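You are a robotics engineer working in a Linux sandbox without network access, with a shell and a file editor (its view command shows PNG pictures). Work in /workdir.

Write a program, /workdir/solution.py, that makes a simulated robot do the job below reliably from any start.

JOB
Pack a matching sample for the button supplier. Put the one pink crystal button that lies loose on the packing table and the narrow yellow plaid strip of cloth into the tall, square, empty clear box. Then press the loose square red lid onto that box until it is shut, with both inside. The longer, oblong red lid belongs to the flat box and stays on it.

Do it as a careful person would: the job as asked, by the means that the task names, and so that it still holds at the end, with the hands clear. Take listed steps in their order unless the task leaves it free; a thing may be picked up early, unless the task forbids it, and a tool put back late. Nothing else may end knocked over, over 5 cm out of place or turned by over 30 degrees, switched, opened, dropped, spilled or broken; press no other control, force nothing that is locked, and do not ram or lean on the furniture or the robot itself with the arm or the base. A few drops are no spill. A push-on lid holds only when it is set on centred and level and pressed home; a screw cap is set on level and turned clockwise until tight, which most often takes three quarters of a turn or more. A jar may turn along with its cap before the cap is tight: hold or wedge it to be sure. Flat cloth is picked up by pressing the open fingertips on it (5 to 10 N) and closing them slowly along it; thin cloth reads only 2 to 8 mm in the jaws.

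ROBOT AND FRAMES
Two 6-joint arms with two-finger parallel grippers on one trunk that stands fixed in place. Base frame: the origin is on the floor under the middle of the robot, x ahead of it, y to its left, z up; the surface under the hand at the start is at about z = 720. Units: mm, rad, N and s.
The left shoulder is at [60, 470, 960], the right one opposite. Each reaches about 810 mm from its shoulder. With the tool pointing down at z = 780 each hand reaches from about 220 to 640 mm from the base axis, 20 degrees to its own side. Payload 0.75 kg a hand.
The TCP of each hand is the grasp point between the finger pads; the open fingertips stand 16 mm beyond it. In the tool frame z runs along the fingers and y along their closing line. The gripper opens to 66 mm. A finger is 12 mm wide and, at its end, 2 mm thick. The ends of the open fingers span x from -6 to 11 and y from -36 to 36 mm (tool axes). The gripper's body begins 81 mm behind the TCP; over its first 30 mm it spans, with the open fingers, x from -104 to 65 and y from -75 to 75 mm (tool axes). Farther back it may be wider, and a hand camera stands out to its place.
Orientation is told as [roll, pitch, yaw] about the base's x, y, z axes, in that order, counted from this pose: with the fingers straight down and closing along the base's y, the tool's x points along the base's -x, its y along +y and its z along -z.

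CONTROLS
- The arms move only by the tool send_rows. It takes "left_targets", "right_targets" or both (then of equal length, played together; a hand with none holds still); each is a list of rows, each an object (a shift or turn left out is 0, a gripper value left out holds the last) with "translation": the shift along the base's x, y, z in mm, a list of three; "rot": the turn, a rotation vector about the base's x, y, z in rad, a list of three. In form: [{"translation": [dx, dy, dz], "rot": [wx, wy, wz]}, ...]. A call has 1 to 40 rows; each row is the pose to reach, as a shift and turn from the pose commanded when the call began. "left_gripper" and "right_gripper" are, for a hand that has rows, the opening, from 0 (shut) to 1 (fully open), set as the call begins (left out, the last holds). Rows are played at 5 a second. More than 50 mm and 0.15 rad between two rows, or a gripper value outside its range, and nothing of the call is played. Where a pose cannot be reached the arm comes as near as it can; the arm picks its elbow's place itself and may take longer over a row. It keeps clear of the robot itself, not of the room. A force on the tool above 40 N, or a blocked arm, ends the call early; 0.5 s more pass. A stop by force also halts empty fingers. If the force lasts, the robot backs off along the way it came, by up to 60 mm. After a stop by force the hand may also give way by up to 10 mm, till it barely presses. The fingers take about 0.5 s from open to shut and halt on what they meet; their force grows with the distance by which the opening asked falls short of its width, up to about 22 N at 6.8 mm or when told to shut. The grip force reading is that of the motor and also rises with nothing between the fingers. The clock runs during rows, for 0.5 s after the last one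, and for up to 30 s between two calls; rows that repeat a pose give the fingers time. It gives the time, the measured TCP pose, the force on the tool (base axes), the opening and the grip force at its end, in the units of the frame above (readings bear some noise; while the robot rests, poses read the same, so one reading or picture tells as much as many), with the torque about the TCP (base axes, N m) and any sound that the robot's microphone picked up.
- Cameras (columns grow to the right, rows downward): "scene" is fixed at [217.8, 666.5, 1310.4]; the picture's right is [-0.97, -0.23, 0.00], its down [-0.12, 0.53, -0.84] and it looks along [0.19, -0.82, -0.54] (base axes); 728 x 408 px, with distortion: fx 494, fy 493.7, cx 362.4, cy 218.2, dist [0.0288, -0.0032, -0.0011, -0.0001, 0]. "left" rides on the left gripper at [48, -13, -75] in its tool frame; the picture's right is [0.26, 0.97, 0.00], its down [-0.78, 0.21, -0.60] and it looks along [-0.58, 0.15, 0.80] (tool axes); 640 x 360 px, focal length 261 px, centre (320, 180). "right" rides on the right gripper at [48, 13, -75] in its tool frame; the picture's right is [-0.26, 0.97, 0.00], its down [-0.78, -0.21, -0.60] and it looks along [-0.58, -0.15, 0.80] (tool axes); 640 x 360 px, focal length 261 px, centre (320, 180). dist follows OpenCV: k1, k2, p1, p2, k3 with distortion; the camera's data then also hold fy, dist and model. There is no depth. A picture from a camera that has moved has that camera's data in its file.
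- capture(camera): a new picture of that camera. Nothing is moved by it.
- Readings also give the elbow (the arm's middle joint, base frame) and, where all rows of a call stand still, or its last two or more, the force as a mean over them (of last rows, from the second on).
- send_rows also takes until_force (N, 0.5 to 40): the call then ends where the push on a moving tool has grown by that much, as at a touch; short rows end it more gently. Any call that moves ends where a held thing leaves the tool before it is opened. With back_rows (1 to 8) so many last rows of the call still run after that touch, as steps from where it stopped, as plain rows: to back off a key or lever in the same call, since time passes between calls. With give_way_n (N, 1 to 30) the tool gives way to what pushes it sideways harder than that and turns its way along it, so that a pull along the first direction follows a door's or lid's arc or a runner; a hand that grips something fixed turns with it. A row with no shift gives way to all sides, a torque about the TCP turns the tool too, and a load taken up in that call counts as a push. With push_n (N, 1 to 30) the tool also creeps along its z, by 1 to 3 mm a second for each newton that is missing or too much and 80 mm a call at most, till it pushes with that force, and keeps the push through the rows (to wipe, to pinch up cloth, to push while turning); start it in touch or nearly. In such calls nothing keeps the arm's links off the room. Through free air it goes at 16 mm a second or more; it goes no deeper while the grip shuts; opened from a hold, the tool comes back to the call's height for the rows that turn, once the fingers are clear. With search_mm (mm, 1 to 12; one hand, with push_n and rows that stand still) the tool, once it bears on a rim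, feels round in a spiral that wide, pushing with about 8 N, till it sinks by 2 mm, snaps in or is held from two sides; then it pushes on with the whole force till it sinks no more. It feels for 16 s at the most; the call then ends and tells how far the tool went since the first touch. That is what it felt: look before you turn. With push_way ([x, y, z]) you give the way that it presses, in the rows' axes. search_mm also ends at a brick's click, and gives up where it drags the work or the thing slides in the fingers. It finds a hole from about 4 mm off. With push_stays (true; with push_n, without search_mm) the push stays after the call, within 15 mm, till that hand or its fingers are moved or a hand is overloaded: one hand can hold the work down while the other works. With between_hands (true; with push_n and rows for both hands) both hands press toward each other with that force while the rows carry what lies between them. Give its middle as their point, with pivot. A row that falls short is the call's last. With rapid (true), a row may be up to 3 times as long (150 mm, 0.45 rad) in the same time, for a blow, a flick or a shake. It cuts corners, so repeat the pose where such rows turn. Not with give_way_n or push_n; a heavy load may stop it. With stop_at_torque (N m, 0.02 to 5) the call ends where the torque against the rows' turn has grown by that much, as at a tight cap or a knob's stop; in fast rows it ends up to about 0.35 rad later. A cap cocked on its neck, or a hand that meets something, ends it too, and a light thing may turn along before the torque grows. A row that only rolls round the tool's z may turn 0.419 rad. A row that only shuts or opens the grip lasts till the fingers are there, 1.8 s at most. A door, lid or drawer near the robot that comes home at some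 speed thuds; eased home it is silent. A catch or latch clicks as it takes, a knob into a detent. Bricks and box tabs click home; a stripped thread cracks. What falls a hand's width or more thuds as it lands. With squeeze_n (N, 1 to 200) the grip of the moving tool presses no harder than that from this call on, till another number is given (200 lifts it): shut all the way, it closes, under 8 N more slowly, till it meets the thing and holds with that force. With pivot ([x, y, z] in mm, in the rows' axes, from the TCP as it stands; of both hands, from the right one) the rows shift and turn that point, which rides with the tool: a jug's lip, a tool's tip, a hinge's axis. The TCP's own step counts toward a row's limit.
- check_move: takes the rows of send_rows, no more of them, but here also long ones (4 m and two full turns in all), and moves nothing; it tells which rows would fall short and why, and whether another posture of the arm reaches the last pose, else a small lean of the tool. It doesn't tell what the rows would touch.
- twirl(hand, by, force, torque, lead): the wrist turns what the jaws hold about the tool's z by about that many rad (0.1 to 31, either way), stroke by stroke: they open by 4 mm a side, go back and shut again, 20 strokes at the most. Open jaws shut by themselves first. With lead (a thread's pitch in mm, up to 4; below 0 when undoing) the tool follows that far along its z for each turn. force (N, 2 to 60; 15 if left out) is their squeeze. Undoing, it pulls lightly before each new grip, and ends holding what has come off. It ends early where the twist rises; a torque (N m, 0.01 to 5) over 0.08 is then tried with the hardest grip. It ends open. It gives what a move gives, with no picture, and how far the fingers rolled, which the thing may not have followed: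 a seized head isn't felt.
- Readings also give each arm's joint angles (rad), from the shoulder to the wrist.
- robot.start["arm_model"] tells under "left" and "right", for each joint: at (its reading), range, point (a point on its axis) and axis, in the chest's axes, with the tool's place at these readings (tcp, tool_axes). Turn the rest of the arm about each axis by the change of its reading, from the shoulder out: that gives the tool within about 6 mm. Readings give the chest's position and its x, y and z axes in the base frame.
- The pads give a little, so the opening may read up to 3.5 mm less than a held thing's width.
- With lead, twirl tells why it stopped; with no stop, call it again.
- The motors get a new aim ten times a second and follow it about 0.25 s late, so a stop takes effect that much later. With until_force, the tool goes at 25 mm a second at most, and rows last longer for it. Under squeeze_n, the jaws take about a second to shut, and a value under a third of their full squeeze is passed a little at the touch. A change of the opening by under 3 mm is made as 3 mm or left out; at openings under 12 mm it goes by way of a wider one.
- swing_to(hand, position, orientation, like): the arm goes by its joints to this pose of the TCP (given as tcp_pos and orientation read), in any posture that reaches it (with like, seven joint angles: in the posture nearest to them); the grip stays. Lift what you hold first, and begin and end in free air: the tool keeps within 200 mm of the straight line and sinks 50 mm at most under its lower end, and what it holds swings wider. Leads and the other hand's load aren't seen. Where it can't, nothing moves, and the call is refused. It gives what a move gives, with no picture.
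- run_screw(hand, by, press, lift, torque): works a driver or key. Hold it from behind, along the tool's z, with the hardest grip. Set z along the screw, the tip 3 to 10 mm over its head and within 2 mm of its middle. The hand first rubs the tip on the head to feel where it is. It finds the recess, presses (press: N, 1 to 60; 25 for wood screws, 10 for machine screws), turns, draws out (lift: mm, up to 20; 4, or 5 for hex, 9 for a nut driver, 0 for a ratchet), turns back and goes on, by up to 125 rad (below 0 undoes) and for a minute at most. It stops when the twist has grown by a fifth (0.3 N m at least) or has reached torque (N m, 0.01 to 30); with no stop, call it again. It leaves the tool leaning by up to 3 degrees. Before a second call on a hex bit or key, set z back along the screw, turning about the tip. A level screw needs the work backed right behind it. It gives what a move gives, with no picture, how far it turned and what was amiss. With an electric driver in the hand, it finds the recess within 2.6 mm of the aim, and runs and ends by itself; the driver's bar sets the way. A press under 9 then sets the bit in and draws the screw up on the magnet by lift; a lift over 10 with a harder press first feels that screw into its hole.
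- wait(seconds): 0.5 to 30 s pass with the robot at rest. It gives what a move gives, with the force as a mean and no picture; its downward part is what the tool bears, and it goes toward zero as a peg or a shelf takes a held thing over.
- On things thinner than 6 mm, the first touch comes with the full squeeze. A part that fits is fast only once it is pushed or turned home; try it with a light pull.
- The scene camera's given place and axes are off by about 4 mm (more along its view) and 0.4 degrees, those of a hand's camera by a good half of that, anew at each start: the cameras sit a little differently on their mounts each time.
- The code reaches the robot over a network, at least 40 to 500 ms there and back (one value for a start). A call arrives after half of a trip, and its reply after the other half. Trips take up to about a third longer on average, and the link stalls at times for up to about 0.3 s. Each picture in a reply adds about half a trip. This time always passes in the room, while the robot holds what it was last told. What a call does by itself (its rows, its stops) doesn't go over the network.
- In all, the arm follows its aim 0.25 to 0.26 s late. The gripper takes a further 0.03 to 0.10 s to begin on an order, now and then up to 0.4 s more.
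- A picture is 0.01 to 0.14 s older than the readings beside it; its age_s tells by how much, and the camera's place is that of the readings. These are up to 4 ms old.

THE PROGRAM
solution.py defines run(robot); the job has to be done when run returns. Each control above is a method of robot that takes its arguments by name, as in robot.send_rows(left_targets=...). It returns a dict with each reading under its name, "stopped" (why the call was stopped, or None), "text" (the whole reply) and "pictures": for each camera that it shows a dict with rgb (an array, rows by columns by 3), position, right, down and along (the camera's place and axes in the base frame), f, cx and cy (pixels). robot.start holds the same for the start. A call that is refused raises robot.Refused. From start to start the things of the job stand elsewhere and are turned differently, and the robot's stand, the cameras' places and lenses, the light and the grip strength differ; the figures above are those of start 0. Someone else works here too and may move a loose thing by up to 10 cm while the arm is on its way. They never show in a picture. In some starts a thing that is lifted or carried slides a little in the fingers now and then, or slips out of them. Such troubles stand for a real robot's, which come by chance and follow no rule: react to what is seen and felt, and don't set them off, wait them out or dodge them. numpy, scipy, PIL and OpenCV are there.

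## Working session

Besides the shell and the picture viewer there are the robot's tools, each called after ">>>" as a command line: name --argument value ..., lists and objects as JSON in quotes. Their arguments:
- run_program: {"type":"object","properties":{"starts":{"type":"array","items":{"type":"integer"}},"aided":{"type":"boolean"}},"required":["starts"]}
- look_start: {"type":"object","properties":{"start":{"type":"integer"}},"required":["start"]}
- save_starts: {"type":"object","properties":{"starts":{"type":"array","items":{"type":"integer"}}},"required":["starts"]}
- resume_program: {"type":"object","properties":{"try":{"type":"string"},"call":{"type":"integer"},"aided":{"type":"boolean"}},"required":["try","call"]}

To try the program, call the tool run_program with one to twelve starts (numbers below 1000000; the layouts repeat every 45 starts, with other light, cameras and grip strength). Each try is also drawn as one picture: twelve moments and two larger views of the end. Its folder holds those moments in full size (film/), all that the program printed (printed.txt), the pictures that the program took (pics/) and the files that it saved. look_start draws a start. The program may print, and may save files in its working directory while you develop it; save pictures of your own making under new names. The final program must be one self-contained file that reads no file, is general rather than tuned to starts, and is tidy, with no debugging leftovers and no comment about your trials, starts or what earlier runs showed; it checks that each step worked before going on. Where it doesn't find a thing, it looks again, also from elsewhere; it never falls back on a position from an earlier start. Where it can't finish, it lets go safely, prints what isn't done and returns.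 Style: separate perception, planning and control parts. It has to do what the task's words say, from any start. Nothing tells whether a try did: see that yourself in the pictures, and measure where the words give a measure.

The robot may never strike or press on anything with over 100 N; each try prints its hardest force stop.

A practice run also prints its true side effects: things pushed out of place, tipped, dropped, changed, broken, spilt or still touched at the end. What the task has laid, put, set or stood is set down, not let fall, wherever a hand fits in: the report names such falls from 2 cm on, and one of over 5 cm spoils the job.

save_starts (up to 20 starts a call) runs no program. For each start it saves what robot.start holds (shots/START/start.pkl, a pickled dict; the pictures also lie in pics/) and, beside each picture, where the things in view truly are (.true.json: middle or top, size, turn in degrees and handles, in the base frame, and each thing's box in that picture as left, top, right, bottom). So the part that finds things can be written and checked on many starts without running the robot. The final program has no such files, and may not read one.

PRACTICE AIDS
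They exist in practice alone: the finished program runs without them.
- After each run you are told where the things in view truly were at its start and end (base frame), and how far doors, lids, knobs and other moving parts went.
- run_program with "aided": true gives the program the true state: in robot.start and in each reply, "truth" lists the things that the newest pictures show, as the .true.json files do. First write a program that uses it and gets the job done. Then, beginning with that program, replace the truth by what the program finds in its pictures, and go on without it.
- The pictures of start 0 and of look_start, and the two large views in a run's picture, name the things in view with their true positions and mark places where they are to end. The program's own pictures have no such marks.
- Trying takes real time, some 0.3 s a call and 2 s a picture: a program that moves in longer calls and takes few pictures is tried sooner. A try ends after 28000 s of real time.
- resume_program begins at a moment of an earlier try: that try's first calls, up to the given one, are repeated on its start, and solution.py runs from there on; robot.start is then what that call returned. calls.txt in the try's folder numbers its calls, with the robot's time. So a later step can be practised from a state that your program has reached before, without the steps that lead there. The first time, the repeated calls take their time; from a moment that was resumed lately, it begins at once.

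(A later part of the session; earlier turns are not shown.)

```bash
cd /workdir && cat src/c_plan.py
```

```text
# ======================================================================================
# Planning
# ======================================================================================

Prism = namedtuple("Prism", "pose half_x half_y radius top")
PLATFORM = Prism(shift(-328), 500, 900, 1, 835)
LONGEST_STRETCH = 577.0
TRAVEL_HEIGHT = TABLE + 135
AIM = np.array([0.0, -0.27, 0.963])


def outline_distance(prism, points):
    """How far points lie outside a prism's outline, seen from above."""
    local = np.abs(transform(invert(prism.pose), points)[..., :2])
    beyond = local - [prism.half_x - prism.radius, prism.half_y - prism.radius]
    return np.linalg.norm(np.maximum(beyond, 0), axis=-1) + np.minimum(beyond.max(axis=-1), 0) - prism.radius


def hand_points(opening):
    """Points on the fingers, the rail and the cameras, in the hand's frame."""
    sections = ((0, -5, 5, 2), (-16, -10, 9, 8), (-40, -19, 17, 15), (-66, -30, 26, 25), (-96, -26, 20, 26))
    points = [(x, sign * (opening / 2 + y), z) for z, back, front, thick in sections
              for x, y, sign in product((back, front), (0, thick), (1, -1))]
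    points += product((-35, 25), (-76, -38, 0, 38, 76), (-96, -116))
    points += product((40, 62), (-25, 0, 25), (-89, -110))
    points += product((-116, -90, -60), (-22, 22), (-113, -156))
    return np.array(points, float)


def hand_pose(position, yaw, lean=0.0, toward=0.0):
    """Fingers down and turned by yaw, then leant so that they point a little toward a bearing."""
    return shift(*position) @ turn(lean * np.sin(toward), -lean * np.cos(toward)) @ turn(z=yaw) @ DOWN


def backed_off(pose, distance):
    return pose @ shift(z=-distance)


def edge_grip(edge, flip, out, height, lean=0.0, along=0.0):
    """The hand astride one of the four edges of a square thing, in that thing's frame."""
    return turn(z=edge * np.pi / 2) @ shift(along, out, height) @ turn(y=-lean) @ turn(z=flip * np.pi) @ DOWN


def room_needed(grasp, opening):
    """Points, low enough to meet the box, that the hand passes on its way into a grasp."""
    points = np.vstack([transform(backed_off(grasp, back), hand_points(opening)) for back in (0, 45)])
    return points[points[:, 2] < TABLE + BOX_HEIGHT + 7]


def box_prism(box):
    return Prism(box, 62, 62, 27, TABLE + BOX_HEIGHT + 8)


class Planner:
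    """Chooses hand poses and the box's path from the estimates; it moves nothing."""

    def __init__(self, chains, world):
        self.chains, self.world = chains, world

    def obstacles(self, *names):
        sizes = {"box": (60, 60, 26, BOX_HEIGHT), "lid": (63, 63, 28, 17), "oblong lid": (86, 50, 29, 10)}
        prisms = []
        for name in names or sizes:
            if self.world.knows(name) and not self.world.holder[name]:
                pose, (*outline, height) = self.world.pose(name), sizes[name]
                prisms.append(Prism(upright(*pose[:3, 3], yaw_of(pose)), *outline, pose[2, 3] + height))
        return prisms

    def clearance(self, pose, opening, obstacles):
        points = transform(pose, hand_points(opening))
        return min(np.maximum(outline_distance(prism, points), points[:, 2] - prism.top).min()
                   for prism in [PLATFORM, *obstacles])

    def may_fit(self, side, pose, opening, obstacles, margin):
        return 200 < self.chains[side].stretch(pose) < LONGEST_STRETCH and self.clearance(pose, opening, obstacles) > margin

    def fits(self, side, pose, opening=66, obstacles=(), margin=5):
        return self.may_fit(side, pose, opening, obstacles, margin) and self.chains[side].posture(pose) is not None

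    def nearer_side(self, point):
        return min(SIDES, key=lambda side: self.chains[side].range_to(point))

    def parking(self, side):
        sign = np.sign(self.chains[side].shoulder[1])
        return hand_pose([290, 400 * sign, 1000], 0.0)

    def eased(self, side, pose):
        """The pose, leant outward as little as brings it into reach."""
        bearing = self.chains[side].bearing(pose[:3, 3])
        for lean in np.arange(0, 50, 4) * DEGREE:
            leant = placed_at(turn(lean * np.sin(bearing), -lean * np.cos(bearing)) @ pose, pose[:3, 3])
            if self.chains[side].stretch(leant) < LONGEST_STRETCH:
                break
        return leant

    def aimed(self, side, target, distance, attitude):
        """The hand, in this attitude, placed so that its camera sees a point clear of the fingers."""
        mount = self.world.pose(side)
        return placed_at(attitude, target - attitude[:3, :3] @ transform(mount, AIM * distance))

    def viewpoint(self, side, target, distance=300, roll=0.0, sway=0.0):
        """A reachable pose from which the hand's camera looks down on a point, or None."""
        bearing = self.chains[side].bearing(target)
        for lean, share, farther in product(np.arange(0, 50, 8) * DEGREE, (1, 0.6, 0), (0, 50)):
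            attitude = turn(sway * np.cos(bearing), sway * np.sin(bearing)) @ hand_pose(
                [0, 0, 0], bearing + share * roll, lean, bearing)
            pose = self.aimed(side, target, distance + farther, attitude)
            if pose[2, 3] > TRAVEL_HEIGHT - 10 and self.fits(side, pose, 66, self.obstacles(), 25):
                return pose
        return None

    def lookout(self, side, box):
        """A viewpoint on the box that leaves the other hand room to work over it, or None."""
        target = box[:3, 3] + [0, 0, 75]
        inward = -np.sign(self.chains[side].shoulder[1]) * np.pi / 2
        room = [Prism(box, 185, 185, 185, 2000)]
        for distance, lean, share in product((390, 440, 490), np.array([24, 32, 40]) * DEGREE, (0.3, 0.7, 1, 0)):
            toward = inward + share * (self.chains[side].bearing(target) - inward)
            pose = self.aimed(side, target, distance, hand_pose([0, 0, 0], toward, lean, toward))
            if pose[2, 3] > TRAVEL_HEIGHT and self.fits(side, pose, 66, room, 5):
                return pose
        return None

    def _first_grasp(self, options, opening):
        """Of (cost, side, pose) options at the table, the cheapest; at need one that the box is in the way of."""
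        rooms = (self.obstacles(), 14), (self.obstacles(), 8), (self.obstacles("lid", "oblong lid"), 6)
        for (obstacles, margin), (_, side, pose) in product(rooms, sorted(options, key=lambda option: option[0])):
            if all(self.fits(side, backed_off(pose, back), opening, obstacles, margin) for back in (0, 45)):
                return side, pose
        return None, None

    def _leans(self, side, point):
        """(lean, bearing) pairs: upright, or leant outward, toward the robot or away from the box."""
        bearings = [self.chains[side].bearing(point), np.pi]
        if self.world.knows("box"):
            bearings.append(np.arctan2(*(self.world.pose("box")[:2, 3] - point[:2])[::-1]))
        return [(0.0, 0.0), *product(np.array([10, 18, 26, 34, 42]) * DEGREE, bearings)]

    def button_grasp(self, button, strip, opening):
        options = []
        for side in SIDES:
            bearing = self.chains[side].bearing(button)
            for (lean, toward), yaw in product(self._leans(side, button), np.arange(-12, 12) * 15 * DEGREE):
                pose = hand_pose(button, yaw, lean, toward)
                if abs(pose[2, 1]) > 0.06:
                    continue
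                pose = pose @ shift(x=np.clip(7 * pose[2, 0], -3, 3))
                pose[2, 3] = TABLE + 5 * abs(pose[2, 0])
                cost = lean / DEGREE + 4 * abs(wrap(yaw - bearing)) + 0.05 * self.chains[side].range_to(button)
                if strip is not None:
                    local = np.abs(transform(invert(pose), strip.points))
                    cost += 2 * np.sum((local[:, 0] < 7) & (local[:, 1] < opening / 2 + 5))
                options.append((cost, side, pose))
        return self._first_grasp(options, opening)

    def strip_grasp(self, strip, opening):
        """Both fingertips on the cloth, closing along it, where it will hang shortest."""
        half = len(strip.depth) // 2
        spots = strip.points[:, :2] - strip.middle[:2] + half
        hang = np.linalg.norm(spots[:, None] - spots, axis=2).max(axis=1)
        steps = np.linspace(-1, 1, 9)[:, None] * (opening / 2 + 2)
        options = []
        for yaw in np.arange(-24, 24) * 7.5 * DEGREE:
            lines = spots[:, None] + steps * [-np.sin(yaw), np.cos(yaw)]
            depth = np.minimum(sample(strip.depth, lines[..., ::-1]), 6)
            merit = depth.min(axis=1) + depth.mean(axis=1) - 0.15 * hang
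            spot = strip.points[np.argmax(merit)]
            for side, lean in product(SIDES, np.array([0, 10, -10, 20, -20, 32, -32]) * DEGREE):
                pose = hand_pose([*spot[:2], TABLE + 5 * abs(np.sin(lean))], yaw, lean, yaw)
                roll = wrap(yaw - self.chains[side].bearing(spot))
                cost = -8 * merit.max() + abs(lean) / DEGREE + 3 * abs(roll) + 0.05 * self.chains[side].range_to(spot)
                options.append((cost, side, pose))
        return self._first_grasp(options, opening)

    def release_pose(self, side, box, hand, height):
        """The upright hand inside the box, turned as little as may be from how it is, or None."""
        bearing = self.chains[side].bearing(box[:3, 3])
        wanted = bearing + np.clip(wrap(yaw_of(hand @ invert(DOWN)) - bearing), -1.2, 1.2)
        yaws = yaw_of(box) + np.arange(8) * np.pi / 4
        for yaw in sorted(yaws, key=lambda yaw: abs(wrap(yaw - wanted))):
            pose = hand_pose([*box[:2, 3], TABLE + height], yaw)
            if self.fits(side, pose, 36, self.obstacles("lid", "oblong lid")):
                return pose
        return None

    def box_route(self, box, cost, obstacles, loose):
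        """Poses along a free path to the spot of least cost; cost(x, y) is infinite where unfit."""
        cells = np.stack(np.meshgrid(np.arange(240, 730, 5.0), np.arange(-220, 330, 5.0), indexing="ij"), axis=-1)
        cells = np.concatenate([cells, np.zeros_like(cells[..., :1])], axis=-1)
        attitude = turn(z=yaw_of(box))
        rim = transform(attitude, rounded_ring(62, 62, 27, 0))[::2]
        room = np.full(cells.shape[:2], 500.0)
        for prism in obstacles:
            room = np.minimum(room, outline_distance(prism, cells[..., None, :] + rim).min(axis=-1))
        space = room.copy()
        if len(loose):
            gaps = outline_distance(box_prism(attitude), loose - cells[..., None, :]).min(axis=-1)
            room, space = np.minimum(room, gaps + 5), np.minimum(space, gaps - 25)

        def least_room(starts, ends):
            lines = starts[:, None] + np.linspace(0, 1, 40)[:, None] * (ends - starts)[:, None]
            return sample(room, (lines[..., 1::-1] - cells[0, 0, 1::-1]) / 5).min(axis=1)

        start = box[None, :3, 3] * [1, 1, 0]
        needed = min(10.0, least_room(start, start)[0] - 1)
        spots = cells.reshape(-1, 3)
        costs = cost(spots) + 8 * np.maximum(14 - space.ravel(), 0) + np.where(room.ravel() > 2, 0, np.inf)
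        corners = np.vstack([start, cells[::5, ::5].reshape(-1, 3)])
        corners = corners[least_room(np.broadcast_to(start, corners.shape), corners) > needed]
        for index in np.argsort(costs)[:300]:
            goal = spots[index]
            free = corners[least_room(corners, np.broadcast_to(goal, corners.shape)) > min(needed, room.flat[index] - 1)]
            if np.isfinite(costs[index]) and len(free):
                corner = free[np.argmin(np.linalg.norm(free - start, axis=1) * 1.01 + np.linalg.norm(free - goal, axis=1))]
                legs = [np.linspace(a, b, int(np.linalg.norm(b - a) / 12) + 2)[1:] for a, b in ((start[0], corner), (corner, goal))]
                return [placed_at(box, [x, y, TABLE]) for x, y, _ in np.vstack([start, *legs])]
        return None

    def slide_grip(self, route, height, opening, obstacles):
        """The arm and edge grip that slide the box farthest along a route, and the part they cover."""
        travelled = np.cumsum([0] + [flat_distance(a, b) for a, b in zip(route, route[1:])])
        styles = [(lean * DEGREE, 0) for lean in (0, 18, -18, 28, -28, 36, -36)]
        styles += [(sign * 45 * DEGREE, -sign * along) for sign, along in product((1, -1), (0, 15))]
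        options = []
        for side, edge, flip, (lean, along) in product(SIDES, range(4), range(2), styles):
            grip = edge_grip(edge, flip, BOX_WALL, height(lean), lean, along)
            count = 0
            while count < len(route) and self.may_fit(side, route[count] @ grip, opening, obstacles, 8):
                count += 1
            if count > 1:
                stretch = max(self.chains[side].stretch(route[k] @ grip) for k in (0, count - 1))
                merit = travelled[count - 1] + 40 * (count == len(route)) - 30 * lean ** 2 - 0.2 * max(stretch - 540, 0)
                options.append((merit - 2 * (flip != (lean < 0)), side, grip, count))
        for _, side, grip, count in sorted(options, key=lambda option: -option[0]):
            ends = [backed_off(route[k] @ grip, back) for k, back in product((0, count - 1), (0, 45))]
            postures = [self.chains[side].posture(pose) for pose in ends]
            if all(joints is not None for joints in postures) and np.ptp([joints[5] for joints in postures]) < 2:
                return side, grip, route[:count]
        return None, None, None

    def lid_path(self, side, box, lid_in_hand, hand):
        """Hand poses that hook the tilted lid over a corner of the box, draw it across and level it."""
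        to_hand = invert(lid_in_hand)
        bearing = self.chains[side].bearing(box[:3, 3])
        options = []
        for quarter, corner in product(range(4), product((1, -1), repeat=2)):
            low = np.array([*corner, 0]) / np.sqrt(2)
            if low @ to_hand[:3, 3] < 15:
                continue
            frame = box @ turn(z=quarter * np.pi / 2)
            stages = ((13, 132, 11), (13, 107, 11), (-9, 107, 11), (-13, 101, 6), (-17, 95, 1), (-19, 91, 0))
            lids = [frame @ shift(*(low * out + [0, 0, z])) @ turn(*np.cross([0, 0, tilt * DEGREE], low))
                    for out, z, tilt in stages]
            outward = -(frame[:3, :3] @ low)[:2] @ [np.cos(bearing), np.sin(bearing)]
            stretch = self.chains[side].stretch(lids[-1] @ to_hand)
            swing = np.linalg.norm(step_between(hand, lids[0] @ to_hand)[3:])
            options.append((0.02 * max(stretch - 520, 0) - outward + 0.15 * min(swing, 1), [lid @ to_hand for lid in lids]))
        for _, poses in sorted(options, key=lambda option: option[0]):
            if all(self.fits(side, poses[k], 22) for k in (0, 1, -1)):
                return poses
        return None

    def lid_grip(self, lid, box, opening):
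        """The hand and rim grip that suit the lid as it lies and, if may be, also serve to set it on."""
        around = self.obstacles("oblong lid", "box")
        under = [prism for prism in around if outline_distance(prism, lid[:3, 3]) < 0 and prism.top > lid[2, 3] - 30]
        for lean in np.array([0, 18, 30, 42]) * DEGREE:
            options = []
            for side, edge, flip, sign in product(SIDES, range(4), range(2), {lean, -lean}):
                grip = edge_grip(edge, flip, LID_RIM, LID_RECESS + 5 * np.sin(lean), sign)
                grasp = lid @ grip
                if (grasp[2, 2] < -0.62 and transform(grasp, hand_points(opening))[:, 2].min() > TABLE + 3
                        and all(self.fits(side, backed_off(grasp, back), opening, around, -1) for back in (0, 45))):
                    pressed = transform(lid, grip[:3, 3] * 0.8)
                    cost = min([max(outline_distance(prism, pressed), -10) for prism in under], default=0)
                    cost += 3 * max(8 - self.clearance(grasp, opening, around), 0) * (not under)
                    path = self.lid_path(side, box, invert(grip), grasp)
                    roll = 100 if path is None else self.chains[side].posture(path[0])[5] - self.chains[side].posture(grasp)[5]
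                    options.append((cost + abs(roll) + 0.05 * self.chains[side].stretch(grasp), side, grip))
            if options:
                return min(options, key=lambda option: option[0])[1:]
        return None, None

    def offering(self, side):
        """The level hand, midway between the arms, that holds the lid out to the other one."""
        inward = -np.sign(self.chains[side].shoulder[1]) * np.pi / 2
        return hand_pose([390, 0, TABLE + 280], 0.0, np.pi / 2, inward)

    def taking_grip(self, lid_in_giver):
        """The rim grip that faces the giving hand across the lid, in the lid's frame."""
        giver = invert(lid_in_giver)
        facing = giver @ turn(x=np.pi)
        grips = [edge_grip(edge, flip, LID_RIM, LID_RECESS) for edge, flip in product(range(4), range(2))]
        return min(grips, key=lambda grip: np.linalg.norm(step_between(facing, grip) * np.repeat([1, 100], 3)))

    def free_spot(self, side, hand, load):
        """A hand pose near the given one that sets a load, given in the hand's frame, on the bare table."""
        options, rim = [], rounded_ring(62, 62, 28, 0)
        for x, y, quarter in product(np.arange(250, 520, 15), np.arange(-260, 280, 20), range(-1, 3)):
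            spot = upright(x, y, TABLE, yaw_of(hand @ load) + quarter * np.pi / 2)
            room = min(outline_distance(prism, transform(spot, rim)).min() for prism in [PLATFORM, *self.obstacles()])
            if room > 12 and (y > -160 or x < 380):
                pose = spot @ invert(load)
                options.append((flat_distance(pose, hand) + 40 * abs(quarter) - 4 * min(room, 35), side, pose))
        return self._first_grasp(options, 33)[1]
```

```bash
cd /workdir && cat src/d_act.py
```

```text
# ======================================================================================
# Control
# ======================================================================================

class Mishap(Trouble):
    """Something went wrong that another try may put right."""


class Link:
    """The line to the robot: keeps the newest readings and what has been heard."""

    def __init__(self, robot):
        self.robot, self.reading, self.heard = robot, robot.start, ""
        self.white = {camera: table_white(data["rgb"]) for camera, data in robot.start["pictures"].items()}

    def dazzled(self, camera):
        """Whether a camera burns the table out, so that it can hardly make out clear things."""
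        return self.white[camera].min() > 250

    def joints(self):
        return {side: np.array(self.reading[side + "_joint angles"])[Kinematics.JOINTS] for side in SIDES}

    def send(self, side, rows, opening):
        """Plays rows; returns why they did not all run, or None."""
        order = {side + "_targets": rows}
        if opening is not None:
            order[side + "_gripper"] = min(opening / 66, 1.0)
        try:
            self.reading = self.robot.send_rows(**order)
        except self.robot.Refused as refusal:
            raise Mishap(f"a move was refused: {refusal}")
        self.heard += str(self.reading.get("heard") or "")
        return self.reading["stopped"] or ("out of reach" if "out of reach" in self.reading["text"] else None)

    def picture(self, camera):
        data = self.robot.capture(camera=camera)["pictures"][camera]
        return Picture(camera, data, self.joints(), self.white[camera])


class Arm:
    """Moves one hand to true poses, leading each joint by its sag and by its friction."""

    def __init__(self, side, link, chain, world):
        self.side, self.link, self.chain, self.world = side, link, chain, world
        self.command = self.aim = self._joints()
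        self.direction = np.zeros(6)
        self.sag = -self._lead(self.command)

    def _lead(self, joints):
        """What a command must add for friction and for the arm's weight, which both grow with the reach."""
        reach = self.chain.range_to(transform(self.chain.hand(joints), self.chain.WRIST)) / 1000
        friction = np.array([0.15, 0.1 + 2.2 * reach, 0.35, 0.15, 0.25, 0.2])
        return (self.direction * friction - [0, 3.3 * reach, 0, 0, 0, 0]) * DEGREE

    def _joints(self):
        return self.link.joints()[self.side]

    def pose(self):
        return self.chain.hand(self._joints() + self.world.offsets(self.side))

    def opening(self):
        return self.link.reading[self.side + "_opening"]

    def upward_force(self):
        return self.link.reading[self.side + "_force"][2]

    def _leg(self, start, goal, pace):
        """True joint angles along a straight line of the fingertips."""
        end = self.chain.posture(goal)
        if end is None:
            end = self.chain.solve(goal, start)
        if end is None or self.chain.stretch(goal) > 597 or np.any(np.clip(end, *self.chain.limits) != end):
            raise Mishap(f"the {self.side} hand cannot reach where it should go")
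        first, swing = self.chain.hand(start), np.abs(end - start).max()
        count = int(max(np.linalg.norm(goal[:3, 3] - first[:3, 3]) / pace, swing / min(0.13, pace / 130))) + 1
        for share in np.arange(1, count + 1) / count:
            between, pose = start + share * (end - start), blend(first, goal, share)
            if abs(end - start)[3:].max() > 1.2:
                pose = placed_at(self.chain.hand(between), pose[:3, 3])
            joints = self.chain.solve(pose, between) if self.chain.stretch(pose) < 597 else None
            yield between if joints is None else joints

    def _play(self, commands, opening):
        poses = [self.chain.hand(self.command) @ invert(FINGERTIP)]
        reached = []
        for command in commands + commands[-1:]:
            last, pose = poses[-1], self.chain.hand(command) @ invert(FINGERTIP)
            step = step_between(last, pose)
            count = int(max(np.linalg.norm(step[:3]) / 48, np.linalg.norm(step[3:]) / 0.145)) + 1
            poses += [blend(last, pose, (k + 1) / count) for k in range(count)]
            reached += [command] * count
        for first in range(0, len(reached), 40):
            steps = [step_between(poses[first], pose) for pose in poses[first + 1:first + 41]]
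            rows = [{"translation": step[:3].tolist(), "rot": step[3:].tolist()} for step in steps]
            stop = self.link.send(self.side, rows, opening)
            if stop:
                self.aim, self.direction = self._joints(), np.zeros(6)
                self.command = self.aim + self.sag + self._lead(self.aim)
                raise Mishap(f"the {self.side} hand was stopped: {stop}")
        self.command = commands[-1]

    def move(self, *goals, pace=35, opening=None, touching=False):
        """Goes through the poses at pace mm a row; returns the last one's miss, in base axes."""
        offsets = self.world.offsets(self.side)
        path = [(self.aim if touching else self._joints()) + offsets]
        for goal in goals:
            path += self._leg(path[-1], goal, pace)
        commands, anchor = [], path[0]
        for joints in path[1:]:
            moved = np.abs(joints - anchor) > 0.06 * DEGREE
            self.direction = np.where(moved, np.sign(joints - anchor), self.direction)
            anchor = np.where(moved, joints, anchor)
            commands.append(joints - offsets + self.sag + self._lead(joints))
        self._play(commands, opening)
        self.aim = path[-1] - offsets
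        if not touching:
            self.aim = self._joints()
            self.sag = self.command - self.aim - self._lead(path[-1])
        return self.pose()[:3, 3] - goals[-1][:3, 3]

    def grip(self, opening):
        self._play([self.command], opening)
        return self.opening()

    def approach(self, goal, stops, pace=12):
        """Comes in along the fingers, halting at these distances to learn the joints' lag."""
        for back in stops:
            miss = self.move(backed_off(goal, back), pace=min(pace, max(4, back / 2)))
            if miss[2] > 8:
                raise Mishap(f"the {self.side} hand met something on its way down")

    def touch_down(self, goal, force, deepest=24, normal=(0, 0, 1)):
        """Lowers the fingertips step by step until they press on a surface near a pose; False if they never do."""
        free, push = np.clip(self.upward_force(), 3, 8), 0.0
        for height in np.arange(6, -deepest, -2):
            command, lighter = self.command, min(push, force)
            lag = self.move(shift(*np.multiply(height, normal)) @ goal, pace=4, touching=True) @ normal
            push = self.upward_force() - free
            if push > force and lag > 1.2 or push > force + 8:
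                if push > force + 3:
                    self._play([command + (self.command - command) * (force + 1 - lighter) / (push - lighter)], None)
                return True
        return False

    def withdraw(self, distance=45, pace=8):
        """Draws the hand back along its fingers, or straight up where that is out of reach."""
        pose = self.pose()
        goal = backed_off(pose, distance)
        self.move(goal if self.chain.stretch(goal) < 595 else shift(z=distance) @ pose, pace=pace)
```

```bash
cd /workdir && head -c 29000 src/e_job.py
```

```text
# ======================================================================================
# The job
# ======================================================================================

Load = namedtuple("Load", "name least most carry_height")
BUTTON = Load("button", 9.0, 15.5, TABLE + 135)
STRIP = Load("strip", 0.6, 9.0, TABLE + 175)
LID = Load("lid", 8.0, 14.0, TABLE + 135)
UPTURNED_LID = Load("lid", 1.2, 8.0, TABLE + 135)
TRIES = 5
PACKING_RANGE = 560.0
LID_RANGE = 565.0


def other_side(side):
    return SIDES[1 - SIDES.index(side)]


class Job:
    def __init__(self, robot):
        self.link = Link(robot)
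        self.chains = {side: Kinematics(robot.start, side) for side in SIDES}
        self.world = World(robot.start, self.chains, self.link.joints())
        self.planner = Planner(self.chains, self.world)
        self.arms = {side: Arm(side, self.link, self.chains[side], self.world) for side in SIDES}
        self.parked, self.calibrated = set(), set()
        self.loose = {"button": None, "strip": None}
        self.packed, self.shut = set(), False
        self.held, self.let_go_at = None, {}
        self.box_homes, self.box_last, self.box_touched = [], None, False

    # ---- moving about

    def travel(self, side, goal, height=TRAVEL_HEIGHT, **options):
        """Rises above everything, crosses over and comes down to a pose."""
        arm, waypoints = self.arms[side], []
        here = arm.pose()
        self.parked.discard(side)
        if flat_distance(here, goal) > 25 or np.linalg.norm(step_between(here, goal)[3:]) > 0.3:
            for pose in (here, goal):
                if pose[2, 3] < height - 8:
                    above = backed_off(pose, min((height - pose[2, 3]) / -pose[2, 2], 60) * (pose[0, 3] < 270))
                    waypoints.append(self.planner.eased(side, placed_at(above, [*above[:2, 3], height])))
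        if waypoints and goal[2, 3] < height - 20:
            arm.move(*waypoints, **options)
            waypoints = []
        return arm.move(*waypoints, goal, **options)

    def park(self, side):
        if side not in self.parked:
            self.travel(side, self.planner.parking(side), pace=25 if self.holding(side) else 45,
                        opening=None if self.holding(side) else 66)
            self.parked.add(side)

    def holding(self, side):
        return self.held is not None and self.held[0] == side

    def make_way(self, side):
        """Parks the other arm."""
        self.park(other_side(side))

    # ---- looking

    def observe(self, camera, unobstructed=False):
        """Takes a picture and refines everything that shows in it; returns it and the names seen."""
        picture = self.link.picture(camera)
        if unobstructed:
            picture.take_dark_as_background()
        self.world.begin(picture)
        seen = {name for name in SHAPES if self.world.track(picture, name)}
        if seen:
            seen |= {name for name in set(SHAPES) - seen if self.world.track(picture, name)}
        return picture, seen

    def look_at(self, side, target, distance=300, roll=0.0, sway=0.0):
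        pose = self.planner.viewpoint(side, target, distance, roll, sway)
        if pose is None:
            return None, set()
        self.make_way(side)
        self.travel(side, pose, opening=None if self.holding(side) else 66)
        return self.observe(side)

    def eye_for_box(self, side):
        """This hand, unless only the other one's camera can make out the open box."""
        swap = self.link.dazzled(side) and not self.link.dazzled(other_side(side)) and not self.shut
        return other_side(side) if swap and self.held is None else side

    def overview(self):
        for side in SIDES:
            if not self.holding(side):
                self.park(side)
        picture = self.link.picture("scene")
        self.world.begin(picture)
        return picture

    def search(self, side, guess, from_overview):
        """Hand pictures in which to seek a thing: at a guess, where the overview suggests, then all over."""
        def views():
            if guess is not None:
                yield side, guess, 300, 0.0
                yield side, guess, 380, 0.7
                yield other_side(side), guess, 340, 0.0
            for point in from_overview(self.overview())[:2]:
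                yield self.planner.nearer_side(point) if side not in self.calibrated else side, point, 340, 0.0
            for x, y in product((450, 300, 580), (60, -120, 240)):
                point = np.array([x, y, TABLE + 30.0])
                yield self.planner.nearer_side(point), point, 400, 0.0

        for hand, point, distance, roll in views():
            picture, seen = self.look_at(hand, point, distance, roll)
            if picture is not None:
                yield picture, seen

    def middle_of(self, name):
        return transform(self.world.pose(name), SHAPES[name].hull.mean(axis=0) * (0.75 if name == "box" else 1))

    def locate(self, name, side):
        """Measures a lid or the box with a hand's camera, searching if it is not where expected."""
        def suggestions(picture):
            return [pose[:3, 3] + [0, 0, 45 * (name == "box")] for pose in self.world.candidates(picture, name)]

        guess = self.middle_of(name) if self.world.knows(name) else self.let_go_at.get(name)
        for picture, seen in self.search(side, guess, suggestions):
            if name in seen or self.world.find(picture, name) and (name != "lid" or self.confirm_lid(picture.camera)):
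                return
            self.world.lid_may_lean |= name == "lid"
        raise Trouble(f"the {name} was not found")

    def confirm_lid(self, side):
        """Checks a newly found lid from two more sides, and forgets it unless it shows there."""
        views = [self.look_at(side, self.middle_of("lid"), 280, roll, sway) for roll, sway in ((-0.7, 0.35), (0.7, -0.35))]
        if not any("lid" in seen for _, seen in views):
            self.world.forget("lid")
        return self.world.knows("lid")

    def calibrate(self, side, name):
        """Views a thing from several sides, which shows how far this arm's readings are off."""
        self.locate(name, side)
        for roll, sway, distance in ((-1.3, 0, 270), (0, 0.35, 260), (1.3, 0, 270), (0.3, -0.35, 330)):
            picture, seen = self.look_at(side, self.middle_of(name), distance, roll, sway)
            if picture is not None and name == "lid" and "oblong lid" not in seen:
                self.world.find(picture, "oblong lid")
        self.calibrated.add(side)

    def box_pose(self):
        """The box as last measured; once it is shut, its lid shows that best."""
        box = self.world.pose("box")
        if self.shut:
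            lid = self.world.pose("lid")
            return upright(*lid[:2, 3], TABLE, yaw_of(box) + wrap(yaw_of(lid) - yaw_of(box), np.pi / 2))
        return upright(*box[:2, 3], TABLE, yaw_of(box))

    def note_box(self):
        """Records a sighting.  An unexplained move gives the box a new place, or a second one if it may be the robot's doing."""
        box, last = self.box_pose(), self.box_last
        if not self.box_touched:
            self.box_homes = [box]
        elif last is not None and 18 < flat_distance(box, last) < 110:
            home = self.box_homes[-1]
            self.box_homes[1:] = [upright(*(home + box - last)[:3, 3], yaw_of(home) + yaw_of(box) - yaw_of(last))]
        self.box_last = box
        return box

    def expect_box(self, box):
        """After a touch the box, with its lid if shut, is known only roughly."""
        self.world.put("box", box, 5, 0.3, 0.1, 3)
        if self.shut:
            self.world.put("lid", box @ shift(z=LID_SEAT - 1), 5, 1, 0.5, 3)
        self.box_last, self.box_touched = None, True

    def locate_box(self, side=None):
        side = self.eye_for_box(side or self.planner.nearer_side(self.middle_of("box")))
        self.locate("lid" if self.shut else "box", side)
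        return self.note_box()

    def watch_box(self, side):
        """Sets a hand where its camera sees the box, and measures the box from there."""
        for _ in range(2):
            pose = self.planner.lookout(side, self.box_pose())
            if pose is None:
                break
            self.travel(side, pose, opening=66)
            if self.sees_box(side):
                return self.box_pose()
            self.locate_box(side)
        raise Mishap("the box cannot be watched")

    def sees_box(self, side):
        return self.shows_box(*self.observe(side))

    def shows_box(self, picture, seen):
        """Notes where a picture shows the box; False if it should show there and does not."""
        if "box" in seen or self.world.find(picture, "box"):
            self.note_box()
            return True
        return self.link.dazzled(picture.camera)

    def sight(self, name, picture):
        """Looks for the button or the strip in a picture; returns its middle, or None."""
        camera = self.world.camera(picture)
        if name == "button":
            found = find_button(picture, camera, self.loose[name] if self.is_in_box(name) else None)
        else:
            found = find_strip(picture, camera)
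        if found is None:
            return None
        self.loose[name] = found
        return self.place_of(name)

    def place_of(self, name):
        found = self.loose[name]
        return found.middle if isinstance(found, Strip) else found

    def seek(self, name):
        def suggestions(picture):
            middle = self.sight(name, picture)
            return [] if middle is None else [middle]

        guess = self.place_of(name)
        side = "left" if guess is None else self.planner.nearer_side(guess)
        for picture, _ in self.search(side, guess, suggestions):
            if self.sight(name, picture) is not None:
                return
        raise Trouble(f"the {name} was not found")

    def points_of(self, name):
        found = self.loose[name]
        return np.empty((0, 3)) if found is None else found.points[::4] if name == "strip" else found[None]

    def is_in_box(self, name):
        points = self.points_of(name)
        return len(points) > 0 and np.mean(outline_distance(box_prism(self.box_pose()), points) < -5) > 0.95

    def survey(self):
        picture = self.overview()
        for name in SHAPES:
            if not self.world.find(picture, name):
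                for pose in self.world.candidates(picture, name)[:1]:
                    self.world.assume(name, pose)
        for name in self.loose:
            self.sight(name, picture)
        self.calibrate("right", "lid")
        self.calibrate("left", "lid")
        self.calibrate(self.eye_for_box("left"), "box")
        self.note_box()
        for name in self.loose:
            self.seek(name)

    # ---- sliding the box

    def slide_box(self, route):
        """Pinches the box's wall, or its lid's rim, and slides it along as much of a route as one grip can."""
        def height(lean):
            return LID_SEAT - 1 + LID_RECESS + 5 * abs(np.sin(lean)) if self.shut else BOX_HEIGHT - 13 + 6 * lean ** 2

        obstacles = self.planner.obstacles(*["oblong lid", "lid"][:2 - self.shut])
        side, grip, route = self.planner.slide_grip(route, height, 33, obstacles)
        if side is None:
            raise Trouble("the box is out of reach")
        arm, box = self.arms[side], self.locate_box(side)
        if flat_distance(box, route[0]) > 10 or abs(wrap(yaw_of(box) - yaw_of(route[0]))) > 0.15:
            return
        self.make_way(side)
        self.travel(side, backed_off(box @ grip, 45), opening=33)
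        if ("lid" if self.shut else "box") not in self.observe(side)[1]:
            if flat_distance(box, self.locate_box(side)) > 6:
                return
            self.make_way(side)
            self.travel(side, backed_off(box @ grip, 45), opening=33)
        box = self.note_box()
        self.expect_box(box)
        arm.approach(box @ grip, (28, 9) if self.shut else (28, 9, 0))
        if self.shut:
            arm.touch_down(box @ grip, 3)
        least, most = (LID.least, LID.most) if self.shut else (2, 10)
        if not least < arm.grip(0) < most:
            raise Mishap("the fingers missed the box's edge")
        try:
            arm.move(*(shift(z=2) @ pose @ grip for pose in route[1:]), pace=13, touching=True)
            arm.move(shift(z=grip[2, 3] + TABLE - 1 - arm.pose()[2, 3]) @ self.chains[side].hand(arm.aim + self.world.offsets(side)), pace=4, touching=True)
        finally:
            slid = arm.pose() @ invert(grip)
            self.expect_box(upright(*slid[:2, 3], TABLE, yaw_of(slid)))
        arm.grip(28)
        arm.withdraw()
        self.locate_box(side)

    def position_box(self, side, limit, needed):
        """Sees to it that the box stands within range of a shoulder and clear of the needed points."""
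        def margin(spots):
            gaps = outline_distance(box_prism(turn(z=yaw_of(box))), needed - spots[:, None]).min(axis=1, initial=99)
            return np.min([gaps - 4, limit - self.chains[side].range_to(spots), spots[:, 0] - 265], axis=0)

        def cost(spots):
            total = np.linalg.norm(spots - box[:3, 3] * [1, 1, 0], axis=1) + 5 * np.maximum(305 - spots[:, 0], 0)
            for hand, handy in (("left", PACKING_RANGE), ("right", LID_RANGE)):
                total += 4 * np.maximum(self.chains[hand].range_to(spots) - handy + 12, 0)
            return np.where(margin(spots) > 10, total, np.inf)

        for slides in range(TRIES):
            box = self.box_pose()
            if margin(box[None, :3, 3])[0] > 0:
                return slides
            loose = np.vstack([np.empty((0, 3)), *(self.points_of(name) for name in set(self.loose) - self.packed)])
            route = self.planner.box_route(box, cost, self.planner.obstacles("lid", "oblong lid"), loose)
            if route is None:
                break
            self.slide_box(route)
        raise Trouble("the box could not be brought into reach")

    def restore_box(self):
        """Slides the box back to its place."""
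        def misplacement(spots):
            return np.max([np.linalg.norm(spots[..., :2] - home[:2, 3], axis=-1) for home in self.box_homes], axis=0)

        obstacles = self.planner.obstacles(*["oblong lid", "lid"][:2 - self.shut])
        self.locate_box()
        for tolerance in (22, 30, 38, 42, 45):
            box, homes = self.box_pose(), self.box_homes
            twist = np.mean([wrap(yaw_of(home) - yaw_of(box)) for home in homes])
            tolerance = max(tolerance, flat_distance(homes[0], homes[-1]) / 2 + 5)
            if misplacement(box[:3, 3]) < tolerance and abs(twist) < 18 * DEGREE:
                return
            route = self.planner.box_route(box, lambda spots: 10 * misplacement(spots), obstacles, [])
            if route is None:
                break
            self.slide_box([pose @ turn(z=twist * k / (len(route) - 1)) for k, pose in enumerate(route)])
        raise Trouble("the box is not back in its place")

    # ---- packing

    def check_hold(self):
        side, load = self.held
        if not load.least < self.arms[side].opening() < load.most:
            raise Mishap(f"the {load.name} is not in the fingers")

    def plan_pick(self, name):
        if name == "button":
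            strip = None if "strip" in self.packed else self.loose["strip"]
            return self.planner.button_grasp(self.loose["button"], strip, 32)
        return self.planner.strip_grasp(self.loose["strip"], 30)

    def pick(self, load):
        """Picks up the button or the strip; returns the hand and the strip's overhang in its frame."""
        name = load.name
        side, grasp = self.plan_pick(name)
        if side is None:
            raise Trouble(f"the {name} is out of reach")
        self.position_box(side, PACKING_RANGE, room_needed(grasp, 32))
        arm, expected = self.arms[side], self.points_of(name).mean(axis=0)
        self.make_way(side)
        self.travel(side, backed_off(grasp, 45), opening=32 if load is BUTTON else 30)
        picture, _ = self.observe(side)
        camera = self.world.camera(picture)
        if load is BUTTON:
            button = find_button(picture, camera, expected)
            if button is None or np.linalg.norm(button - expected) > 12:
                raise Mishap("the button is no longer where it was")
            grasp = shift(*(button - expected)) @ grasp
        else:
            line = transform(invert(camera) @ grasp, [[(0, y, 0) for y in np.linspace(-10, 10, 9)]])
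            if sample(picture.is_plain, picture.project(line)).mean() > 0.3:
                raise Mishap("the strip is no longer where it was")
        arm.approach(grasp, (24, 10))
        if not arm.touch_down(grasp, 3 if load is BUTTON else 7):
            raise Mishap("the fingers did not meet the table")
        for opening in (20, 0) if load is BUTTON else (22, 14, 0):
            arm.grip(opening)
        self.held = side, load
        self.check_hold()
        arm.withdraw(35)
        self.check_hold()

    def deposit(self):
        """Carries the held thing over the box, lowers it to the floor and lets go."""
        side, load = self.held
        arm, watcher = self.arms[side], other_side(side)
        box = self.watch_box(watcher)
        for _ in range(TRIES):
            inside = self.planner.release_pose(side, box, arm.pose(), 14 if load is BUTTON else 21)
            if inside is None:
                self.set_down()
                raise Mishap("the box is out of this hand's reach")
            above = self.planner.eased(side, placed_at(inside, [*inside[:2, 3], load.carry_height]))
            self.travel(side, above, load.carry_height, pace=22)
            self.check_hold()
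            if not self.sees_box(watcher):
                raise Mishap("the box is no longer where it was")
            if flat_distance(box, self.box_pose()) < 4:
                break
            box = self.box_pose()
        else:
            raise Mishap("the box does not stand still")
        self.expect_box(box)
        arm.move(self.planner.eased(side, placed_at(inside, [*inside[:2, 3], TABLE + BOX_HEIGHT + 8])), pace=12)
        arm.approach(inside, (50, 14, 0))
        arm.grip(26 if load is BUTTON else 34)
        self.held, self.loose[load.name] = None, box[:3, 3] if load is BUTTON else Strip(box[:3, 3], np.empty((0, 3)), None)
        arm.move(backed_off(inside, 75), self.planner.eased(side, placed_at(inside, [*inside[:2, 3], TRAVEL_HEIGHT])), pace=12)
        self.watch_box(watcher)

    def pack(self, load):
        if self.held is None:
            self.seek(load.name)
            if not self.is_in_box(load.name):
                self.pick(load)
        if self.held is not None:
            self.deposit()
            self.seek(load.name)
        if not self.is_in_box(load.name):
            raise Mishap(f"the {load.name} does not lie in the box")
        self.packed.add(load.name)

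    # ---- the lid

    def lid_side(self):
        middle = self.middle_of("lid") if self.world.knows("lid") else self.let_go_at.get("lid", np.zeros(3))
        return self.planner.nearer_side(middle - [0, 150, 0])

    def pick_lid(self):
        """Pinches the lid's edge; how thick that is tells which side of the lid is up."""
        if self.position_box(self.lid_side(), LID_RANGE, np.empty((0, 3))):
            self.locate("lid", self.lid_side())
        side, grip = self.planner.lid_grip(self.world.pose("lid"), self.box_pose(), 33)
        if side is None:
            raise Trouble("the lid cannot be grasped where it lies")
        arm = self.arms[side]
        self.watch_box(other_side(side))
        self.travel(side, backed_off(self.world.pose("lid") @ grip, 50), opening=33)
        self.observe(side)
        lid = self.world.pose("lid")
        arm.approach(lid @ grip, (25, 9))
        arm.touch_down(lid @ grip, 3, 7, lid[:3, 2])
        self.held = side, LID if arm.grip(0) > LID.least else UPTURNED_LID
        if self.held[1] is UPTURNED_LID:
            grip = placed_at(grip, [*grip[:2, 3] * LID_SKIRT / LID_RIM, grip[2, 3] - 6])
        self.world.put("lid", invert(grip), 3, 3, 3, 2, holder=side)
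        self.world.loosen("oblong lid")
        self.check_hold()
        arm.move(shift(*lid[:3, 2] * 20) @ arm.pose(), pace=4)
        lowest = transform(arm.pose() @ self.world.pose("lid"), SHAPES["lid"].hull)[:, 2].min()
        arm.move(self.planner.eased(side, shift(z=max(TABLE + BOX_HEIGHT + 20 - lowest, 0)) @ arm.pose()), pace=10)
        self.check_hold()

    def turn_lid_over(self):
        """Holds the upturned lid out to the other hand, which takes it by its rim."""
        giver = self.held[0]
        taker = other_side(giver)
        if tilt_of(self.world.pose("lid") @ DOWN) > 12 * DEGREE:
            self.set_down()
            raise Mishap("the upturned lid needs a square grip")
        self.make_way(giver)
        offering = self.planner.offering(giver)
        self.travel(giver, offering, offering[2, 3], pace=16)
        self.check_hold()
        upturned = self.world.pose("lid")
        lid = upturned @ turn(x=np.pi)
        grip = self.planner.taking_grip(lid)
        self.world.put("lid", lid, 6, 5, 5, 5, holder=giver)
        try:
            lid, seen = self.arms[giver].pose() @ lid, set()
            for distance in (330, 260):
                self.travel(taker, self.planner.aimed(taker, lid[:3, 3], distance, lid @ grip), pace=25, opening=66)
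                seen |= self.observe(taker, unobstructed=True)[1]
                lid = self.arms[giver].pose() @ self.world.pose("lid")
            if "lid" not in seen:
                raise Mishap("the lid cannot be seen in the fingers")
        finally:
            self.world.put("lid", self.world.pose("lid") @ turn(x=np.pi), 3, 3, 3, 3, holder=giver)
        self.arms[taker].move(backed_off(lid @ grip, 50), pace=20, opening=30)
        self.arms[taker].approach(lid @ grip, (25, 9, 4))
        self.arms[taker].move(backed_off(lid @ grip, -3), pace=4, touching=True)
        if not LID.least < self.arms[taker].grip(0) < LID.most:
            raise Mishap("the other hand missed the lid's rim")
        self.held = taker, LID
        self.world.put("lid", invert(grip), 3, 3, 3, 3, holder=taker)
        self.arms[giver].grip(26)
        self.arms[giver].withdraw(90, pace=12)
        self.park(giver)
        self.travel(taker, hand_pose([330, 0.4 * self.chains[taker].shoulder[1], offering[2, 3]], 0.0), pace=16)
        self.check_hold()

    def measure_held_lid(self, side):
        """Measures the lid in the fingers, where it may have slid, and the box beneath it."""
        self.world.put("lid", self.world.pose("lid"), 4, 3, 4, 4, holder=side)
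        self.observe(side)
        picture, seen = self.observe(other_side(side))
        if "lid" not in seen:
            self.world.put("lid", self.world.pose("lid"), 10, 8, 10, 10, holder=side)
            if not self.world.track(picture, "lid"):
                raise Mishap("the lid cannot be seen in the fingers")
        if not self.shows_box(picture, seen):
            raise Mishap("the box is no longer where it was")
        return self.box_pose()

    def set_lid_on(self):
        side = self.held[0]
        arm = self.arms[side]
        box = self.watch_box(other_side(side))
        for attempt in range(TRIES):
            path = self.planner.lid_path(side, box, self.world.pose("lid"), arm.pose())
            if path is None:
                self.set_down()
                raise Mishap("the box is out of reach for the lid")
            if attempt and np.abs(step_between(arm.pose(), path[0]) / np.repeat([8, 0.08], 3)).max() < 1:
                break
            self.travel(side, path[0], LID.carry_height, pace=16)
            self.check_hold()
            box = self.measure_held_lid(side)
        else:
            raise Mishap("the lid does not come to rest over the box")
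        arm.move(shift(z=10) @ path[1], pace=5)
        arm.move(path[1], pace=4)
        self.check_hold()
        self.expect_box(box)
        arm.move(*path[2:], pace=3, touching=True)
        self.check_hold()
        lid = arm.pose() @ self.world.pose("lid")
        arm.grip(22)
        self.held = None
        self.expect_box(upright(*lid[:2, 3], TABLE, yaw_of(box)))
        self.world.put("lid", upright(*lid[:2, 3], TABLE + LID_SEAT, yaw_of(lid)), 6, 4, 4, 4)
        arm.withdraw(45, pace=6)
        self.observe(other_side(side))

    def lid_is_on(self):
        lid, box = self.world.pose("lid"), self.world.pose("box")
        return (flat_distance(lid, box) < 6 and tilt_of(lid) < 4 * DEGREE and abs(lid[2, 3] - TABLE - LID_SEAT) < 5
                and abs(wrap(yaw_of(lid) - yaw_of(box), np.pi / 2)) < 6 * DEGREE)

    def press_lid(self):
        """Presses on the lid's middle, harder step by step, until it snaps home."""
        middle = self.world.pose("lid")[:3, 3]
        side = self.lid_side()
        arm = self.arms[side]
        self.make_way(side)
        top = hand_pose([*middle[:2], TABLE + LID_SEAT + LID_RECESS], self.chains[side].bearing(middle))
        top = shift(z=-45) @ self.planner.eased(side, shift(z=45) @ top)
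        self.travel(side, shift(z=40) @ top, opening=0)
        arm.move(shift(z=10) @ top, pace=8)
        self.expect_box(self.box_pose())
        self.world.put("lid", self.world.pose("lid"), 5, 2, 1.5, 3)
        for depth in (10, 17, 24):
            if "snap" not in self.link.heard:
                arm.move(shift(z=-depth) @ top, pace=4, touching=True)
        arm.move(shift(z=40) @ top, pace=8)

    def close_box(self):
        if self.held is None:
            self.locate("lid", self.lid_side())
        if self.held is None and not self.lid_is_on():
            self.pick_lid()
        if self.held is not None and self.held[1] is UPTURNED_LID:
            self.turn_lid_over()
        if self.held is not None:
            self.link.heard = ""
            self.set_lid_on()
            self.locate("lid", self.lid_side())
        if not self.lid_is_on():
            raise Mishap("the lid does not sit on the box")
        self.press_lid()
        if "snap" not in self.link.heard:
            raise Mishap("the lid did not snap home")
        self.shut = True

    # ---- when a step fails

    def set_down(self):
        """Puts what is held on a bare spot of the table."""
        side, load = self.held
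        arm = self.arms[side]
        resting = self.world.pose("lid") @ shift(z=-9) if load.name == "lid" else DOWN @ shift(z=-3 if load is BUTTON else -15)
        self.make_way(side)
        pose = self.planner.free_spot(side, arm.pose(), resting)
        if pose is None:
            raise Trouble(f"there is no room to put the {load.name} down")
        self.travel(side, backed_off(pose, 45), load.carry_height, pace=18)
        arm.approach(pose, (15, 0))
        self.release()

    def release(self):
        """Opens a hand whose load is down or gone, and notes roughly where that load is."""
        side, load = self.held
        arm, self.held = self.arms[side], None
        if load.name == "lid":
            self.let_go_at["lid"] = np.array([*(arm.pose() @ self.world.pose("lid"))[:2, 3], TABLE + 50])
            self.world.forget("lid")
            self.world.lid_may_lean = True
            self.world.loosen("oblong lid")
            self.expect_box(self.box_pose())
        else:
            below = np.array([*arm.pose()[:2, 3], TABLE])
            self.loose[load.name] = below if load is BUTTON else Strip(below, np.empty((0, 3)), None)
        arm.grip(26)

    def recover(self):
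        """Frees hands that hold nothing of use and raises both above the things."""
        if self.held is not None and not self.held[1].least < self.arms[self.held[0]].opening() < self.held[1].most:
            self.release()
        for side, arm in self.arms.items():
            if arm.pose()[2, 3] < TRAVEL_HEIGHT - 10 or arm.pose()[2, 2] > -0.4:
                if not self.holding(side):
                    arm.grip(max(arm.opening(), 24))
                arm.withdraw(40)
                pose = arm.pose()
                arm.move(self.planner.eased(side, placed_at(pose, [*pose[:2, 3], max(pose[2, 3], TRAVEL_HEIGHT)])), pace=15)

    def persist(self, step, *arguments):
        for attempt in range(2 * TRIES):
            try:
                if attempt:
                    self.recover()
                return step(*arguments)
            except Mishap as mishap:
                print(f"Trying again: {mishap}.")
                last = mishap
        raise Trouble(str(last))

    def tidy_up(self):
        if self.held is not None:
            self.set_down()
            self.recover()
        for side in SIDES:
            self.park(side)

    def undone(self):
        missing = [f"the {name} is not in the box" for name in self.loose if name not i
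```

```bash
cd /workdir && tail -c +29001 src/e_job.py
```

```text
n self.packed]
        return missing + ["the lid is not shut"] * (not self.shut)


def run(robot):
    job = Job(robot)
    troubles = []
    try:
        job.persist(job.survey)
        job.persist(job.pack, BUTTON)
        job.persist(job.pack, STRIP)
        job.persist(job.close_box)
    except Trouble as trouble:
        troubles.append(str(trouble))
    for step in (job.recover, job.tidy_up) * bool(troubles) + (job.restore_box,) * job.box_touched + (job.tidy_up,):
        try:
            job.persist(step)
        except Trouble as trouble:
            troubles.append(str(trouble))
    print("Not done: " + "; ".join(job.undone() + troubles) + "." if troubles else "Done: the box is packed and shut.")
```

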